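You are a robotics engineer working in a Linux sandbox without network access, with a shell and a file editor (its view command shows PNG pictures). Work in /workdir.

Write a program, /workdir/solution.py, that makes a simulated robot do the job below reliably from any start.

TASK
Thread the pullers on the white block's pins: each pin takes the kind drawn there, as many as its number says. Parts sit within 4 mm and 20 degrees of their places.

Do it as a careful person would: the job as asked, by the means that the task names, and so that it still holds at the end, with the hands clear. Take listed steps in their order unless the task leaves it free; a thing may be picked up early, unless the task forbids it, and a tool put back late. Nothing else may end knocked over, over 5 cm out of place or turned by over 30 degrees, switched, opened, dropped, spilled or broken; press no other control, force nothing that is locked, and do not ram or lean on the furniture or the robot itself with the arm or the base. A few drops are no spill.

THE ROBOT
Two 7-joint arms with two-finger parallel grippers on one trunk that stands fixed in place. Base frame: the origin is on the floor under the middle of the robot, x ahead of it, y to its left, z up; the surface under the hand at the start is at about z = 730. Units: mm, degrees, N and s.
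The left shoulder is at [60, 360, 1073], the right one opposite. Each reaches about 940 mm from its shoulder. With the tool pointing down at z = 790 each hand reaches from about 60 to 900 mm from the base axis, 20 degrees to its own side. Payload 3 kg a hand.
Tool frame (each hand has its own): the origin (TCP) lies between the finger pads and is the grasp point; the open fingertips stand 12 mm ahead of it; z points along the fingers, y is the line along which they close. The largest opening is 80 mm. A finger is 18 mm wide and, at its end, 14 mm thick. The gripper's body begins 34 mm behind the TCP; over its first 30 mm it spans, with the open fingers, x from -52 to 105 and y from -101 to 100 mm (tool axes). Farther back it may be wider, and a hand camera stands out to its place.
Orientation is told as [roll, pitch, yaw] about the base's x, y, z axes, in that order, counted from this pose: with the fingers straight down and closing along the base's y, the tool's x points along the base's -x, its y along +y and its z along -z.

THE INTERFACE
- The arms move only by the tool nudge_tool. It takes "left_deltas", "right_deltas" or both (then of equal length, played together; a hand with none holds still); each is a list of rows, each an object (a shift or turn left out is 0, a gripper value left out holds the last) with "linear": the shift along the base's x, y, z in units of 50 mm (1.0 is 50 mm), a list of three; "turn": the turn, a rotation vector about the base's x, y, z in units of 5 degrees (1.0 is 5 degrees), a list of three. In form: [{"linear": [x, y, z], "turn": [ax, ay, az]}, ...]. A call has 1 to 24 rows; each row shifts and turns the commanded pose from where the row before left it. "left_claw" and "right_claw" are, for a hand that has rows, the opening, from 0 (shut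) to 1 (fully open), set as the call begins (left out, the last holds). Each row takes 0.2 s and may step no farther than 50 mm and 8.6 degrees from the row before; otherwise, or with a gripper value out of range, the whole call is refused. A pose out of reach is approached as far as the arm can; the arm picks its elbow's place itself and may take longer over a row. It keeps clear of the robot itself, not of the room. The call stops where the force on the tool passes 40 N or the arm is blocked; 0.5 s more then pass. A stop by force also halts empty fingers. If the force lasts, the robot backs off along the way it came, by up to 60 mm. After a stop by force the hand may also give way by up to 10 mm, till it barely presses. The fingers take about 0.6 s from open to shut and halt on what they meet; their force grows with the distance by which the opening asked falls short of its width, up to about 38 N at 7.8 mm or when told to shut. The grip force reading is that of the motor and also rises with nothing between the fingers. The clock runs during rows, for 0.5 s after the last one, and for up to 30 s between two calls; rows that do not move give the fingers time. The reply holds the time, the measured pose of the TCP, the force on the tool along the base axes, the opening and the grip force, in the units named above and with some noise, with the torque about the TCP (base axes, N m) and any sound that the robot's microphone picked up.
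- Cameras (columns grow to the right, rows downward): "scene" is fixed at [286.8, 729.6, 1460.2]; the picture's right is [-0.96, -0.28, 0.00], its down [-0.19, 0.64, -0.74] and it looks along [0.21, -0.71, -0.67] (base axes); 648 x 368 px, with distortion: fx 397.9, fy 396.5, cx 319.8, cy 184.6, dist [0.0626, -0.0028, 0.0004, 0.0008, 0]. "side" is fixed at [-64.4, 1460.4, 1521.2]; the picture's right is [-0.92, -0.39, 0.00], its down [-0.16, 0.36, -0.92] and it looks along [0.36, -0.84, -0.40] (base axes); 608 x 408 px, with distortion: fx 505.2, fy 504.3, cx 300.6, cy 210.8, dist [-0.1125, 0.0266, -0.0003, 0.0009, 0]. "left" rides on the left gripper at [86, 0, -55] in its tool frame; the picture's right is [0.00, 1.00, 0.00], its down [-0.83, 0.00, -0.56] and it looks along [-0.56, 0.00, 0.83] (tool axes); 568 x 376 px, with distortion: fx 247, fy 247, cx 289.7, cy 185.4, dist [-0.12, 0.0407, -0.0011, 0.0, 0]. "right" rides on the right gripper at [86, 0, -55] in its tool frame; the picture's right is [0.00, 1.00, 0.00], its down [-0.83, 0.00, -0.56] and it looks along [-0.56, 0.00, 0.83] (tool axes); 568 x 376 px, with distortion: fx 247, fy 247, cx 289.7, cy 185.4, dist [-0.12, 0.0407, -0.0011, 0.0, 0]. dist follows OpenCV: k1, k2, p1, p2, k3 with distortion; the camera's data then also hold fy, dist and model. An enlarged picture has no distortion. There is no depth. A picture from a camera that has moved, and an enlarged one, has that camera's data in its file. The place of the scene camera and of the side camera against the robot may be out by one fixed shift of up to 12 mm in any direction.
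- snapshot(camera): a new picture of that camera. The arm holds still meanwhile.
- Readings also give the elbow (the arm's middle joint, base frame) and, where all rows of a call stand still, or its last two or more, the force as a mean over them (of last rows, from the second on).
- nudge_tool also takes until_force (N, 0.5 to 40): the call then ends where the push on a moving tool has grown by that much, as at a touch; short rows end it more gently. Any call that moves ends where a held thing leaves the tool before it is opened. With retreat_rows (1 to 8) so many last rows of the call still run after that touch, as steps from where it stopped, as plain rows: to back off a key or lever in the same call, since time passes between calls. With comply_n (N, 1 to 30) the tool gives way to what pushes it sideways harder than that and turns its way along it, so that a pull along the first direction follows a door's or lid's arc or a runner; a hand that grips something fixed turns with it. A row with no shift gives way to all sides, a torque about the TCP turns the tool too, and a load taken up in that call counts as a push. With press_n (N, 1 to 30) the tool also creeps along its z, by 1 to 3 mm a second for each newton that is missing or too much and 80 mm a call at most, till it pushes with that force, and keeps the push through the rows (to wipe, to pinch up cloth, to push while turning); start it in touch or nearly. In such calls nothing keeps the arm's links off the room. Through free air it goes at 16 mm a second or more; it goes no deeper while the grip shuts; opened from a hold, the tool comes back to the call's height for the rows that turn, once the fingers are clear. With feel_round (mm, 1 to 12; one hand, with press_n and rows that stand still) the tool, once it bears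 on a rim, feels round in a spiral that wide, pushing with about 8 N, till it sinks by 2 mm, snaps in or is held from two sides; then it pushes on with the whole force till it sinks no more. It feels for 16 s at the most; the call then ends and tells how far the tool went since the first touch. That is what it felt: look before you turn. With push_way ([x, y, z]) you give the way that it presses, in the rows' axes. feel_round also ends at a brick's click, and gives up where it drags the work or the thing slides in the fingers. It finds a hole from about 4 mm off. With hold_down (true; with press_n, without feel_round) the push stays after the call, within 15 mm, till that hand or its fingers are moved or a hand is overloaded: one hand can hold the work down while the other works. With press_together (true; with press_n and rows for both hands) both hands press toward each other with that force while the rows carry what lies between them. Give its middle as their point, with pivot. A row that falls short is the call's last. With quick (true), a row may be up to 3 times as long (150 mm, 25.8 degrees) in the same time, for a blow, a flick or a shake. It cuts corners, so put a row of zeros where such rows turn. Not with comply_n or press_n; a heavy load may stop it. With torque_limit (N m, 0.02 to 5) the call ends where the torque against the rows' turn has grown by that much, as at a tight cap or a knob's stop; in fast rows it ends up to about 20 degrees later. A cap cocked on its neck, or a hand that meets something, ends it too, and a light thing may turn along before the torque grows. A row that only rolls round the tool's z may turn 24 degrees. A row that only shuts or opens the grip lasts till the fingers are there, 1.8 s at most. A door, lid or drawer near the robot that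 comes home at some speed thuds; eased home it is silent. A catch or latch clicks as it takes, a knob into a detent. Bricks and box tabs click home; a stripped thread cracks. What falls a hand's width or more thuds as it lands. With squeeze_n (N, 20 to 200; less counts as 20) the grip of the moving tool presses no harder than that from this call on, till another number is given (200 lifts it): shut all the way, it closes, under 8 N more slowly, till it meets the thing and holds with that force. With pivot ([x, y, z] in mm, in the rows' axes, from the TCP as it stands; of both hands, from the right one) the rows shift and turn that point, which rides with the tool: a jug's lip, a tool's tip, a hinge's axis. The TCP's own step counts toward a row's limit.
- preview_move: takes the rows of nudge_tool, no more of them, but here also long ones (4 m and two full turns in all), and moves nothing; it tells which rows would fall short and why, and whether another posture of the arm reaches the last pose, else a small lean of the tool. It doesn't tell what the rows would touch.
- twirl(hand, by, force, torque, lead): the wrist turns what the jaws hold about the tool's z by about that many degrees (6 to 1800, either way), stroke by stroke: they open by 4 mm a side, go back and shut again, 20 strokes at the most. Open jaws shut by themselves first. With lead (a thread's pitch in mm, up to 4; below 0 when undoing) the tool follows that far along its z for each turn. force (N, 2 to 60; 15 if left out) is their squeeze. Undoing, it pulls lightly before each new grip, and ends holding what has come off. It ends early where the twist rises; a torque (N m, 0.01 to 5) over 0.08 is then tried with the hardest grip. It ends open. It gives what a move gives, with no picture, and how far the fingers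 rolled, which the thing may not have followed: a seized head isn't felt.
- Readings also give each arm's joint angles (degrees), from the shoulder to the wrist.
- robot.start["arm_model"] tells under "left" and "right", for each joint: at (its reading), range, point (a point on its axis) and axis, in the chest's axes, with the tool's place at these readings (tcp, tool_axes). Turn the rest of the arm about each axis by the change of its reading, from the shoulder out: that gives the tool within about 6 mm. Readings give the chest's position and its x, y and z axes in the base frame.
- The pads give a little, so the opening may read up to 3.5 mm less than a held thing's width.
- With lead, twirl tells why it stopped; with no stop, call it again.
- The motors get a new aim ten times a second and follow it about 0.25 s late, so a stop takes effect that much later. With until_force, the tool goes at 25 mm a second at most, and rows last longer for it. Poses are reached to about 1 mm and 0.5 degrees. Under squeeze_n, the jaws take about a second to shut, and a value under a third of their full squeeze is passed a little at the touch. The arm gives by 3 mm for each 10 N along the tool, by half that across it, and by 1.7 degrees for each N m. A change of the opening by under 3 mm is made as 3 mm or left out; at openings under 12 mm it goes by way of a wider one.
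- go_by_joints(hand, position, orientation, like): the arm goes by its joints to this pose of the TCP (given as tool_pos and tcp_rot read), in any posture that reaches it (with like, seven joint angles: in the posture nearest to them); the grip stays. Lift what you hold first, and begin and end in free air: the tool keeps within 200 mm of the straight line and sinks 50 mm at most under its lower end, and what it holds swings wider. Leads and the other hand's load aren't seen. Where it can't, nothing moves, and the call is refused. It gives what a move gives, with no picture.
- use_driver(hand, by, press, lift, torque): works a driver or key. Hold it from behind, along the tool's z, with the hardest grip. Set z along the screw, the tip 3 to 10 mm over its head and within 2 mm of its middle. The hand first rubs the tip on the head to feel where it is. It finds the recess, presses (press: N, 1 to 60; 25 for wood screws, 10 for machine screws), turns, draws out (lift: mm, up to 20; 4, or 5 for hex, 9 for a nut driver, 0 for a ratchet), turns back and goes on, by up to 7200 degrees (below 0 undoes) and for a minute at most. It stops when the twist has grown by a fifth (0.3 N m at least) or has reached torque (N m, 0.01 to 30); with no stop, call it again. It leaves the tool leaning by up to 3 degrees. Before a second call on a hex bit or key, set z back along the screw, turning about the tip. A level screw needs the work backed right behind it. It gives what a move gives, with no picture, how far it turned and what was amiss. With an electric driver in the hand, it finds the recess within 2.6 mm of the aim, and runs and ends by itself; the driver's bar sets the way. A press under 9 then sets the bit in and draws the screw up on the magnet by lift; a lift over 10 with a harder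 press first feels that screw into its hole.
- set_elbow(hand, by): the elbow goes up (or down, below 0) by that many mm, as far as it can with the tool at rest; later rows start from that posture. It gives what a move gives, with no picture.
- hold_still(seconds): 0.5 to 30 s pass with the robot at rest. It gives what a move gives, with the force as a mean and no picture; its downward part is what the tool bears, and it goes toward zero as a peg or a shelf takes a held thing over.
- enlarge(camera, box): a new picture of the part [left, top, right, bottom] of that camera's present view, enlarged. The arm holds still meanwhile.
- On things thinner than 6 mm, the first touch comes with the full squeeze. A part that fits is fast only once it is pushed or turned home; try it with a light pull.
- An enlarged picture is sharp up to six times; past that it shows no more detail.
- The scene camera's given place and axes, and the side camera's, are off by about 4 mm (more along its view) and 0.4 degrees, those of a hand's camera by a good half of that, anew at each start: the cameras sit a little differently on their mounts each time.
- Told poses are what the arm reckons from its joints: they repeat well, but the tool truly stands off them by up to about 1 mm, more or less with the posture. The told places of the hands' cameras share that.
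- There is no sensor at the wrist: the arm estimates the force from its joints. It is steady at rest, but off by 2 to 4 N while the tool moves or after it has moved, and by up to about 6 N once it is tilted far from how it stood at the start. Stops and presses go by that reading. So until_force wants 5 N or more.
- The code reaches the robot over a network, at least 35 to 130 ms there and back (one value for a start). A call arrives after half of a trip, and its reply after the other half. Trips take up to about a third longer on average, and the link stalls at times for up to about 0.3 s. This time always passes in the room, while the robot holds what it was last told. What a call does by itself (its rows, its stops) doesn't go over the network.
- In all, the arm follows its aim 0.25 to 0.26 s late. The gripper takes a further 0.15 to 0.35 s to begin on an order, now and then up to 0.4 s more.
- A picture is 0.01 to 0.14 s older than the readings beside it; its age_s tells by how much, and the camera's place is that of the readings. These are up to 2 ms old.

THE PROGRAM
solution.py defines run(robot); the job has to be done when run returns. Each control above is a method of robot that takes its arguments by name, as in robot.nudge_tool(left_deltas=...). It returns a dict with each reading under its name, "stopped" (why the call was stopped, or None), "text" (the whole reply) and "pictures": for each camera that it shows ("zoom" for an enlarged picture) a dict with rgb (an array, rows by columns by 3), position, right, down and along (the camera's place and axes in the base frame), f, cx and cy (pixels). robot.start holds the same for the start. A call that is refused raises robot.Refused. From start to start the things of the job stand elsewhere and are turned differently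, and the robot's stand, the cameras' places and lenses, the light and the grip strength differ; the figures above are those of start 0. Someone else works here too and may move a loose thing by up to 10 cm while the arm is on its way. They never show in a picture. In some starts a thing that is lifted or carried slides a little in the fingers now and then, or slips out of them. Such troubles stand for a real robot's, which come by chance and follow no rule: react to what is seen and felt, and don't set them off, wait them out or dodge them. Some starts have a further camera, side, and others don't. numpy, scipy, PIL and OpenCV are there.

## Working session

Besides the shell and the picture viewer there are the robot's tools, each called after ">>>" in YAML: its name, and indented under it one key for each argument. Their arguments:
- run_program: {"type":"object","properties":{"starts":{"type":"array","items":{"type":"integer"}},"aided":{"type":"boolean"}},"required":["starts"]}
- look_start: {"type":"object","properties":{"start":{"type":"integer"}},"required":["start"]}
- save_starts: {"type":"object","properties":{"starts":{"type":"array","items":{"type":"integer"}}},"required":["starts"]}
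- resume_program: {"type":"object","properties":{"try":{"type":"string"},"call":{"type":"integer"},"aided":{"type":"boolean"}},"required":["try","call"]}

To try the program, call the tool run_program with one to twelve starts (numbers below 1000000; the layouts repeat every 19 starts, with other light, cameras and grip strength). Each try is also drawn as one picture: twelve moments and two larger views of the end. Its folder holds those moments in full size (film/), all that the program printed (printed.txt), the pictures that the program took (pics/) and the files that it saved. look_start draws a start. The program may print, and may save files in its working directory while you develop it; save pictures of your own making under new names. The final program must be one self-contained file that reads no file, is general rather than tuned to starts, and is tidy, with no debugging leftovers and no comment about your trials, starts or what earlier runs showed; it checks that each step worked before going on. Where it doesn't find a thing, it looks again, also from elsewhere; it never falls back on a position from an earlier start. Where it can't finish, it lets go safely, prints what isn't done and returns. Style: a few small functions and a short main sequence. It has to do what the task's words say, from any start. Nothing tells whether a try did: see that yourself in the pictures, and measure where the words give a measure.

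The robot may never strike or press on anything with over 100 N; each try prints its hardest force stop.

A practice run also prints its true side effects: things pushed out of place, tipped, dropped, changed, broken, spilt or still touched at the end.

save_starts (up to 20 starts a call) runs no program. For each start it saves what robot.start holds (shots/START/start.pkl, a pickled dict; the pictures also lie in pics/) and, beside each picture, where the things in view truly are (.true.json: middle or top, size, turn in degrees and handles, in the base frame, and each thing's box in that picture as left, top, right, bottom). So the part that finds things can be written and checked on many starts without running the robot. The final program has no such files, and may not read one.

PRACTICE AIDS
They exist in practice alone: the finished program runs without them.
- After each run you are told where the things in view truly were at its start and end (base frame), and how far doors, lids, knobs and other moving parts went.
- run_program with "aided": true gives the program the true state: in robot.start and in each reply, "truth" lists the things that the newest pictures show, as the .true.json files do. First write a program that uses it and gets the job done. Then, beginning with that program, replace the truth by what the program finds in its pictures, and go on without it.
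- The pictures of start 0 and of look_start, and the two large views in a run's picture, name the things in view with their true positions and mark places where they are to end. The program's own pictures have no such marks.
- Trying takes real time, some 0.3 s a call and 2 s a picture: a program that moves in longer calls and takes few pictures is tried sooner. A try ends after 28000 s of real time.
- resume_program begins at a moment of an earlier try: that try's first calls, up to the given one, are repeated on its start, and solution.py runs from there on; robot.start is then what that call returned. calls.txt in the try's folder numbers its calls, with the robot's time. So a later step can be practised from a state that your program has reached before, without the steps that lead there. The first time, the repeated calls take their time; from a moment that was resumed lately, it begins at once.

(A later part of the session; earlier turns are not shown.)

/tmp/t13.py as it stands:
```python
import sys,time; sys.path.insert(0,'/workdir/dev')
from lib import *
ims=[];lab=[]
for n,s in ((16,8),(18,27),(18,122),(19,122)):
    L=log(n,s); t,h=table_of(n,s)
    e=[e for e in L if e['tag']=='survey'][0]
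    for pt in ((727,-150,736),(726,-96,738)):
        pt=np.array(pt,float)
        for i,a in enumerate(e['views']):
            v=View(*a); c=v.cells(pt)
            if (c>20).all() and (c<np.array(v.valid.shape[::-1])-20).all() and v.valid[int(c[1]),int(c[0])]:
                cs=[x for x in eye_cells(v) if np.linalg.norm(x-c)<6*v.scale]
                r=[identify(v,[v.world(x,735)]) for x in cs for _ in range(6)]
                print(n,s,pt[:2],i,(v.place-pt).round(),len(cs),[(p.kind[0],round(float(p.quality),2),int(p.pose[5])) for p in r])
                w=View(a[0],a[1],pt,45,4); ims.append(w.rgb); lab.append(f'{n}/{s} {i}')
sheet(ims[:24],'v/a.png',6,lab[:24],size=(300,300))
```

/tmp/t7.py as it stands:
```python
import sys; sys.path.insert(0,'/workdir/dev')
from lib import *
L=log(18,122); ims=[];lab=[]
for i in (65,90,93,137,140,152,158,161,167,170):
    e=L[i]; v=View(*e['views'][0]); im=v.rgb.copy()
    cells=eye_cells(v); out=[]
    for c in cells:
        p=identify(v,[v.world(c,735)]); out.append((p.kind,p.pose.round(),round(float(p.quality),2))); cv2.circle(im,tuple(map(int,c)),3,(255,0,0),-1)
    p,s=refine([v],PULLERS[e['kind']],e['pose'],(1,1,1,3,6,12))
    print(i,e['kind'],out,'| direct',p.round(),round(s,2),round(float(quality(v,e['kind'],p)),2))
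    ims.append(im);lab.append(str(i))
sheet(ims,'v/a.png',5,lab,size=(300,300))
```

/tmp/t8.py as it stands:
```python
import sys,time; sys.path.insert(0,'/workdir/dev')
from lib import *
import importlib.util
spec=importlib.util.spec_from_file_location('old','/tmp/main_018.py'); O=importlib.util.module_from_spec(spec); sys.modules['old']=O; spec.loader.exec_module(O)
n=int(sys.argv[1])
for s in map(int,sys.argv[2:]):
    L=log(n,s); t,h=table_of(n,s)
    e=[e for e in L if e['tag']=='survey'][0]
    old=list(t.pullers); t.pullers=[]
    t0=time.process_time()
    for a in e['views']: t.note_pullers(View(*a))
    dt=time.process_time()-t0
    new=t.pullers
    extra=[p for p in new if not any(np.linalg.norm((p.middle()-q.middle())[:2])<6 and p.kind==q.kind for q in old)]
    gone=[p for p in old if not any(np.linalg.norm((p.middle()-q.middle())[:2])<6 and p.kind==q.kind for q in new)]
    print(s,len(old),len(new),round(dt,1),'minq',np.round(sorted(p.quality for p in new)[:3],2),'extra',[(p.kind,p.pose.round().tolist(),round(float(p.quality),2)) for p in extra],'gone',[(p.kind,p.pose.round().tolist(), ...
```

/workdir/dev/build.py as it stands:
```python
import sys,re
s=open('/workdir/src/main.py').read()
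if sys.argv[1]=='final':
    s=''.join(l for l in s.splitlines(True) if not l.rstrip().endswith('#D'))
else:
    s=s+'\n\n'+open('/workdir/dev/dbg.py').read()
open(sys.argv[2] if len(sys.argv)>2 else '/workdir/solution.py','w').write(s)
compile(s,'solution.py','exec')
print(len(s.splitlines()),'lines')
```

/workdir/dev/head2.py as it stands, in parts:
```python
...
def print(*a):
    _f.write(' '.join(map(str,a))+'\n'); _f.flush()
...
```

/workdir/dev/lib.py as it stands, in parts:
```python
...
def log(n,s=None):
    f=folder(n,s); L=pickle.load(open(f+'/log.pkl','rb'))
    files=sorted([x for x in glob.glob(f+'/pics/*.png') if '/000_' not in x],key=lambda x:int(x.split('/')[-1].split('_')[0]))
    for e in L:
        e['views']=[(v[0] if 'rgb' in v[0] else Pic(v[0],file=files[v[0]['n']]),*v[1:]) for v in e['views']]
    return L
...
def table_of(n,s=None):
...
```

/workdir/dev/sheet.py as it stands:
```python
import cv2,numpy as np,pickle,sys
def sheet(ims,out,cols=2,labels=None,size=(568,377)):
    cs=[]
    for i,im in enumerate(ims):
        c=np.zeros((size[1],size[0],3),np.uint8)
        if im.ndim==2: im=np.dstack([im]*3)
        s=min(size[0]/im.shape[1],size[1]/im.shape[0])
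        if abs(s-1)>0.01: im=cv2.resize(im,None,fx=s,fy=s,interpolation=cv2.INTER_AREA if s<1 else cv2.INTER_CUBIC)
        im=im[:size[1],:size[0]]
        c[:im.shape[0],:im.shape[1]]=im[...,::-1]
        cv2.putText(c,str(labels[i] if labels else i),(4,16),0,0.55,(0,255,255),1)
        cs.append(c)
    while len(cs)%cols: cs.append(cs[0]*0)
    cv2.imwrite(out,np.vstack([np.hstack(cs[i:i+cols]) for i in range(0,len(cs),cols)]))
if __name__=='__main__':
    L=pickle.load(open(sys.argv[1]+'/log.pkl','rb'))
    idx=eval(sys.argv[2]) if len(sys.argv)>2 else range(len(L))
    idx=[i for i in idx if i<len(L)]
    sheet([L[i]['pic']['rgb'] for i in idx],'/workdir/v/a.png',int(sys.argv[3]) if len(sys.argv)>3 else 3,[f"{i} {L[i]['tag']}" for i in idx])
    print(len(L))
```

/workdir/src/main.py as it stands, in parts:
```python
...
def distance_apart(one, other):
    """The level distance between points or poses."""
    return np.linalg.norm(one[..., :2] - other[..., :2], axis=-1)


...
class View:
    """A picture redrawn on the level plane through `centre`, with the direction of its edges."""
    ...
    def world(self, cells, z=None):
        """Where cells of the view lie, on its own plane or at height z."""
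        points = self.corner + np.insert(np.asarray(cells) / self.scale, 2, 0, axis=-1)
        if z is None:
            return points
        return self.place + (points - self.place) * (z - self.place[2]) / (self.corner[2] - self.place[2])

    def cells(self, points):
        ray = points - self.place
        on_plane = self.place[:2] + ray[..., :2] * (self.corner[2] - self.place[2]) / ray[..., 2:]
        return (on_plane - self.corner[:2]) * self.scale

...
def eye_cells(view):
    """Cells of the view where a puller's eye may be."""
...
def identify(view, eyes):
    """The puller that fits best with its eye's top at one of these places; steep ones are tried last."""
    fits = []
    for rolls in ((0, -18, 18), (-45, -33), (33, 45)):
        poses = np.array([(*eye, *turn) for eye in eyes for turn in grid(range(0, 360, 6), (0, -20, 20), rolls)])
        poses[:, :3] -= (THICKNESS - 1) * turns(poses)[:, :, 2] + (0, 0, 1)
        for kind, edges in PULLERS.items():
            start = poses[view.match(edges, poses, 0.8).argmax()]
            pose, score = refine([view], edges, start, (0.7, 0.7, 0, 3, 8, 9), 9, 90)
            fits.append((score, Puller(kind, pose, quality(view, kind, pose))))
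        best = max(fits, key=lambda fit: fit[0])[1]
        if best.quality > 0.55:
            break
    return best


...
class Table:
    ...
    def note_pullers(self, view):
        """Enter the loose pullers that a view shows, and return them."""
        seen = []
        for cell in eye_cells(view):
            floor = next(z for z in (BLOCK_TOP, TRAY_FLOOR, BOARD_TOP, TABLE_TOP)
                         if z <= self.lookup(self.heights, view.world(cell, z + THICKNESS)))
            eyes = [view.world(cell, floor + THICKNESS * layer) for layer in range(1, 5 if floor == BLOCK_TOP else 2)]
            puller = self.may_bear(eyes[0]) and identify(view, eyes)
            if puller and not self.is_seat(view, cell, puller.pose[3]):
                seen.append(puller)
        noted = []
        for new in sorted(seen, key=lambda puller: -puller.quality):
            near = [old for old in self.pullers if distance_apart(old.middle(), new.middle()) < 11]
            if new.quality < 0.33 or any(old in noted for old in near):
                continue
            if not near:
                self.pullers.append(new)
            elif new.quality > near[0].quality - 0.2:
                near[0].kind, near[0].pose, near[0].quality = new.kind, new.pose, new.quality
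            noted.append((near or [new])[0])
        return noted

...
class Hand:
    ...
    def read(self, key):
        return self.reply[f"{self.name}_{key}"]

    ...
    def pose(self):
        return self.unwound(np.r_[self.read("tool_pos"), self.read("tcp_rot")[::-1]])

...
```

View /workdir/v/a.png

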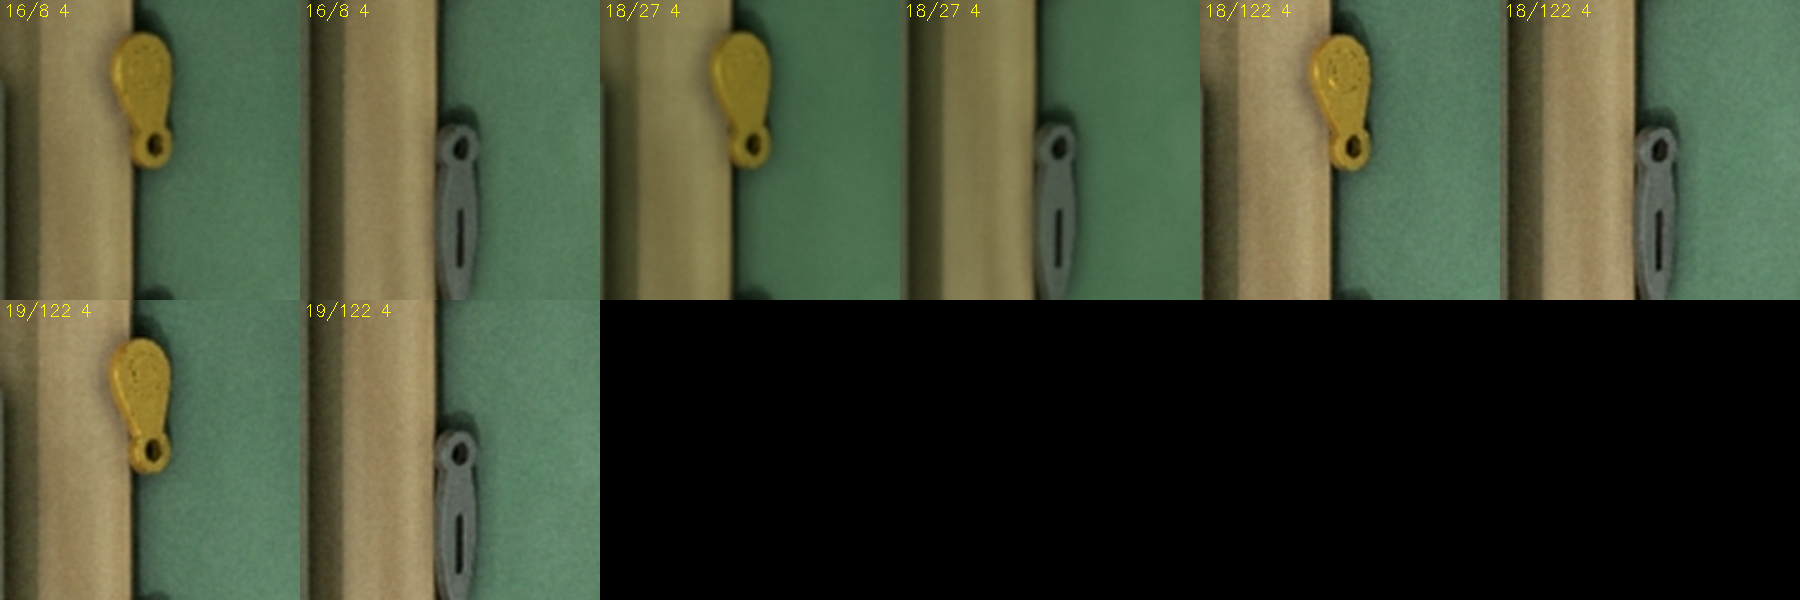

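```bash
cd /workdir; export OMP_NUM_THREADS=1; python3 - <<'EOF'
p='src/main.py'; s=open(p).read()
a="best = max(fits, key=lambda fit: fit[0])[1]"
assert s.count(a)==1
s=s.replace(a,"best = max(fits, key=lambda fit: fit[0] + fit[1].quality)[1]")
open(p,'w').write(s)
EOF
python3 /tmp/t13.py; python3 /tmp/t7.py | cut -c1-130 | grep -v "^65\|^167"
(timeout 500 python3 /tmp/t8.py 19 121 122 126 128 130 131 > /tmp/a.txt 2>&1 &) ; timeout 500 python3 /tmp/t8.py 19 132 133 134 135 136 137; sleep 10; cat /tmp/a.txt;  (timeout 500 python3 /tmp/t8.py 18 15 125 27 34 > /tmp/a.txt 2>&1 &); timeout 500 python3 /tmp/t8.py 18 119 120 123 124 127; cat /tmp/a.txt
```

```text
16 8 [ 727. -150.] 4 [ 36. -14. 374.] 1 [('t', 0.43, 18), ('t', 0.43, 18), ('t', 0.43, 18), ('t', 0.43, 18), ('t', 0.43, 18), ('t', 0.43, 18)]
16 8 [726. -96.] 4 [ 37. -68. 372.] 1 [('l', 0.5, 43), ('l', 0.49, 43), ('l', 0.5, 43), ('l', 0.5, 43), ('l', 0.49, 42), ('l', 0.49, 43)]
18 27 [ 727. -150.] 4 [ 30. -10. 373.] 1 [('t', 0.44, 23), ('t', 0.44, 22), ('t', 0.44, 22), ('t', 0.44, 23), ('t', 0.44, 23), ('t', 0.44, 23)]
18 27 [726. -96.] 4 [ 31. -64. 371.] 1 [('l', 0.55, -35), ('l', 0.53, 42), ('l', 0.53, 42), ('l', 0.53, 42), ('l', 0.53, 42), ('l', 0.55, -36)]
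18 122 [ 727. -150.] 4 [ 32. -11. 379.] 1 [('t', 0.4, 20), ('t', 0.4, 20), ('t', 0.46, -36), ('t', 0.45, -35), ('t', 0.46, -36), ('t', 0.4, 20)]
18 122 [726. -96.] 4 [ 33. -65. 377.] 1 [('l', 0.54, 43), ('l', 0.53, 43), ('l', 0.54, 43), ('l', 0.53, 43), ('l', 0.54, 43), ('l', 0.54, 43)]
19 122 [ 727. -150.] 4 [ 31.  -7. 379.] 1 [('t', 0.41, 21), ('t', 0.41, 22), ('t', 0.41, 21), ('t', 0.41, 21), ('t', 0.41, 22), ('t', 0.41, 22)]
19 122 [726. -96.] 4 [ 32. -61. 377.] 1 [('l', 0.51, 42), ('l', 0.5, 42), ('l', 0.51, 43), ('l', 0.51, 43), ('l', 0.51, 43), ('l', 0.5, 43)]
90 teardrop [('teardrop', array([ 725., -150.,  731.,  263.,   -8.,  -43.]), 0.31)] | direct [ 730. -150.  737.  260.    7.   28.]
93 teardrop [('long', array([ 725., -179.,  731.,   86.,   17.,   -2.]), 0.19), ('long', array([ 728., -175.,  731.,   91.,   20.,
137 long [('long', array([726., -96., 731.,  90.,  -5.,  43.]), 0.47)] | direct [727. -95. 732.  90.  -8.   6.] 0.37 0.3
140 long [('long', array([726., -97., 731.,  89.,   1.,  44.]), 0.47)] | direct [726. -96. 736.  90.   1.  45.] 0.56 0.52
152 long [('long', array([726., -96., 731.,  90.,  -5.,  43.]), 0.46)] | direct [727. -96. 734.  90.  -3.   4.] 0.39 0.3
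158 long [('long', array([725., -96., 731.,  89.,  -1.,  49.]), 0.46)] | direct [725. -96. 736.  90.  -3.  49.] 0.5 0.41
161 long [('long', array([725., -96., 731.,  90.,  -5.,  46.]), 0.49)] | direct [725. -96. 735.  90.  -2.  48.] 0.54 0.52
170 long [('long', array([725., -96., 731.,  90.,  -4.,  47.]), 0.39)] | direct [727. -96. 730.  93.   8.   1.] 0.34 0.3
132 22 21 11.4 minq [0.34 0.56 0.58] extra [('ribbed', [780.0, 237.0, 740.0, 18.0, -22.0, 45.0], 0.34)] gone [('ribbed', [534.0, 17.0, 784.0, 81.0, -42.0, 1.0], 0.34), ('long', [778.0, 237.0, 740.0, 361.0, 6.0, 46.0], 0.35)]
133 20 20 8.5 minq [0.55 0.6  0.6 ] extra [] gone []
134 20 21 12.5 minq [0.41 0.42 0.57] extra [('teardrop', [473.0, -402.0, 743.0, 77.0, 11.0, 35.0], 0.41)] gone []
135 20 20 12.6 minq [0.5  0.56 0.59] extra [] gone []
136 20 20 13.6 minq [0.43 0.46 0.53] extra [] gone []
137 20 20 9.8 minq [0.51 0.56 0.57] extra [] gone []
121 21 20 12.8 minq [0.53 0.57 0.57] extra [] gone [('ribbed', [317.0, 256.0, 731.0, 308.0, 25.0, 43.0], 0.35)]
122 20 20 8.5 minq [0.41 0.43 0.51] extra [] gone []
126 20 20 10.5 minq [0.57 0.57 0.58] extra [] gone []
128 20 20 10.2 minq [0.53 0.58 0.59] extra [] gone []
130 22 20 13.9 minq [0.54 0.55 0.56] extra [] gone [('long', [343.0, -365.0, 730.0, 220.0, 15.0, 48.0], 0.34), ('long', [314.0, 272.0, 731.0, 283.0, 2.0, 30.0], 0.36)]
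131 21 20 11.5 minq [0.46 0.53 0.56] extra [] gone [('long', [316.0, -320.0, 730.0, 61.0, 39.0, -30.0], 0.37)]
119 20 20 9.4 minq [0.57 0.58 0.6 ] extra [] gone []
120 20 20 11.5 minq [0.45 0.48 0.57] extra [] gone []
123 20 20 12.5 minq [0.55 0.6  0.6 ] extra [] gone []
124 20 20 11.5 minq [0.46 0.51 0.54] extra [] gone []
127 20 20 11.3 minq [0.51 0.57 0.58] extra [] gone []
15 20 20 14.4 minq [0.5  0.51 0.54] extra [] gone []
125 20 21 12.2 minq [0.35 0.49 0.55] extra [('long', [764.0, -217.0, 744.0, 93.0, 5.0, -5.0], 0.35)] gone []
27 20 21 13.3 minq [0.34 0.36 0.44] extra [('ribbed', [531.0, -43.0, 784.0, 98.0, 44.0, 12.0], 0.34)] gone []
34 20 20 9.6 minq [0.57 0.57 0.58] extra [] gone []
```

```bash
cd /workdir; export OMP_NUM_THREADS=1; cat > /tmp/t9.py <<'EOF'
import sys,time; sys.path.insert(0,'/workdir/dev')
from lib import *
ims=[];lab=[]
for n,s,pt in ((19,134,(473,-402,748)),(18,125,(764,-217,748)),(19,132,(780,237,745))):
    L=log(n,s); t,h=table_of(n,s); pt=np.array(pt,float)
    print([(p.kind,p.pose.round().tolist()) for p in t.pullers if distance_apart(p.pose,pt)<50])
    e=[e for e in L if e['tag']=='survey'][0]
    for i,a in enumerate(e['views']):
        v=View(*a); c=v.cells(pt)
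        if (c>5).all() and (c<np.array(v.valid.shape[::-1])-5).all():
            cs=[x for x in eye_cells(v) if np.linalg.norm(x-c)<8*v.scale]
            r=[identify(v,[v.world(x,748)]) for x in cs for _ in range(4)]
            print(s,i,[(p.kind[0],round(float(p.quality),2),p.pose.round().tolist()) for p in r])
            w=View(a[0],a[1],pt,55,4); ims.append(w.rgb); lab.append(f'{s}/{i}')
sheet(ims,'v/a.png',4,lab,size=(380,380))
EOF
python3 /tmp/t9.py
```

```text
[('long', [482.0, -358.0, 743.0, 261.0, 1.0, -3.0]), ('ribbed', [441.0, -370.0, 743.0, 144.0, 1.0, 6.0])]
134 0 [('t', 0.4, [473.0, -403.0, 744.0, 77.0, 10.0, 36.0]), ('t', 0.41, [473.0, -402.0, 743.0, 77.0, 11.0, 35.0]), ('t', 0.4, [473.0, -403.0, 743.0, 77.0, 11.0, 34.0]), ('t', 0.41, [473.0, -403.0, 744.0, 77.0, 10.0, 35.0])]
134 1 [('r', 0.39, [478.0, -401.0, 743.0, 78.0, -6.0, -20.0]), ('r', 0.39, [478.0, -401.0, 743.0, 78.0, -6.0, -20.0]), ('r', 0.39, [478.0, -401.0, 743.0, 78.0, -6.0, -21.0]), ('r', 0.39, [478.0, -401.0, 743.0, 78.0, -6.0, -20.0])]
134 5 [('l', 0.26, [476.0, -398.0, 743.0, 79.0, -9.0, -5.0]), ('r', 0.28, [475.0, -400.0, 743.0, 79.0, 19.0, 5.0]), ('r', 0.28, [475.0, -400.0, 743.0, 78.0, 18.0, 3.0]), ('l', 0.24, [475.0, -398.0, 743.0, 79.0, -9.0, 4.0])]
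134 6 []
[]
125 3 [('l', 0.35, [764.0, -218.0, 743.0, 94.0, 12.0, -2.0]), ('r', 0.3, [765.0, -217.0, 744.0, 92.0, 6.0, -34.0]), ('r', 0.3, [765.0, -217.0, 744.0, 92.0, 6.0, -34.0]), ('r', 0.3, [765.0, -217.0, 744.0, 92.0, 6.0, -34.0])]
125 4 []
[('long', [778.0, 237.0, 740.0, 361.0, 6.0, 46.0])]
132 9 []
132 11 [('l', 0.38, [779.0, 239.0, 744.0, 363.0, 3.0, 46.0]), ('l', 0.38, [779.0, 239.0, 744.0, 355.0, 17.0, 44.0]), ('r', 0.33, [779.0, 239.0, 744.0, 17.0, -21.0, 45.0]), ('l', 0.37, [781.0, 241.0, 744.0, 357.0, 4.0, 50.0])]
```

View /workdir/v/a.png

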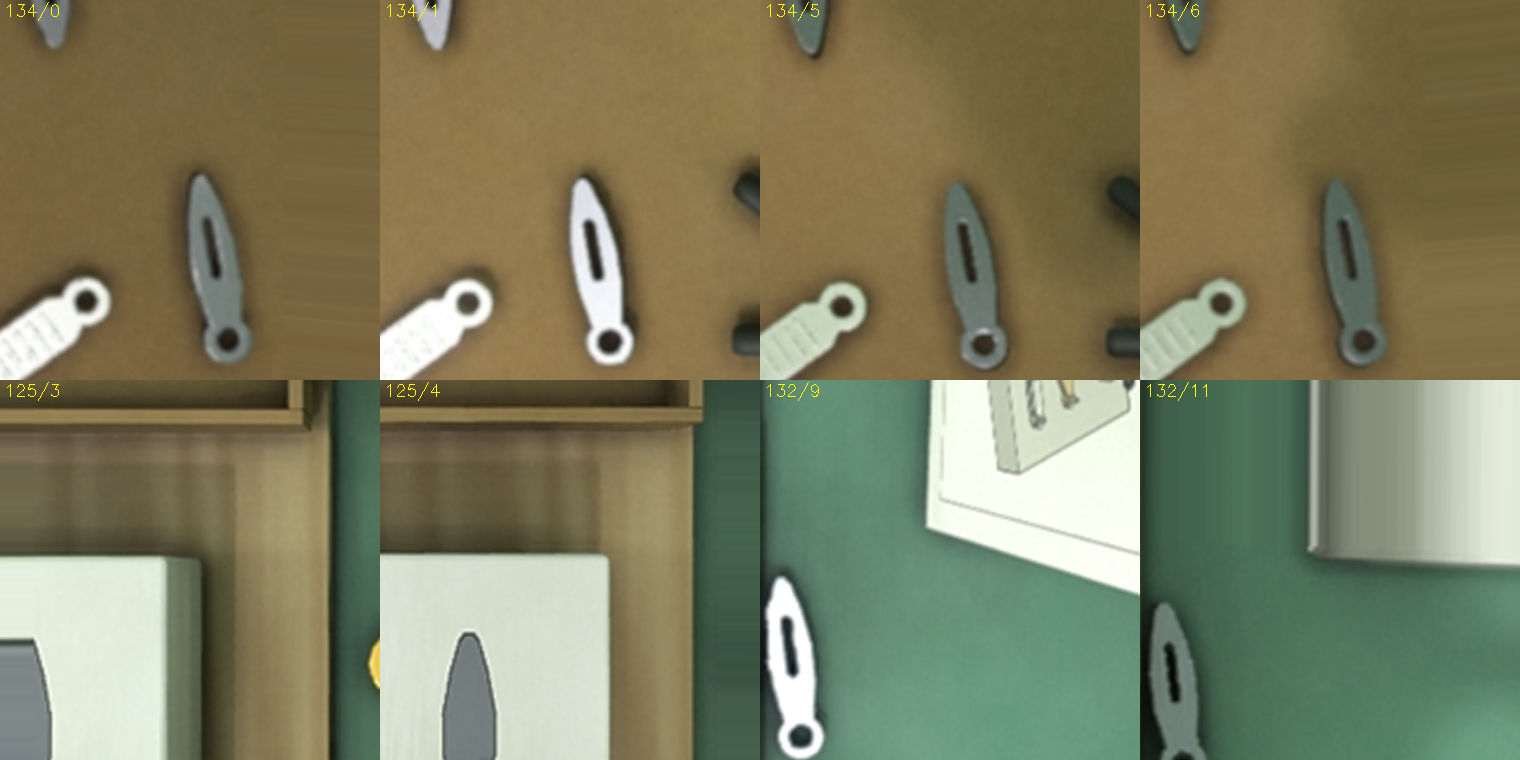

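```bash
cd /workdir; export OMP_NUM_THREADS=1; sed -i 's/distance_apart(old.middle(), new.middle()) < 11/distance_apart(old.middle(), new.middle()) < 15/' src/main.py; python3 /tmp/t8.py 19 134; python3 dev/build.py dev; cp src/main.py /tmp/main_020.py
```

```text
134 20 20 12.7 minq [0.42 0.57 0.57] extra [] gone []
1446 lines
```

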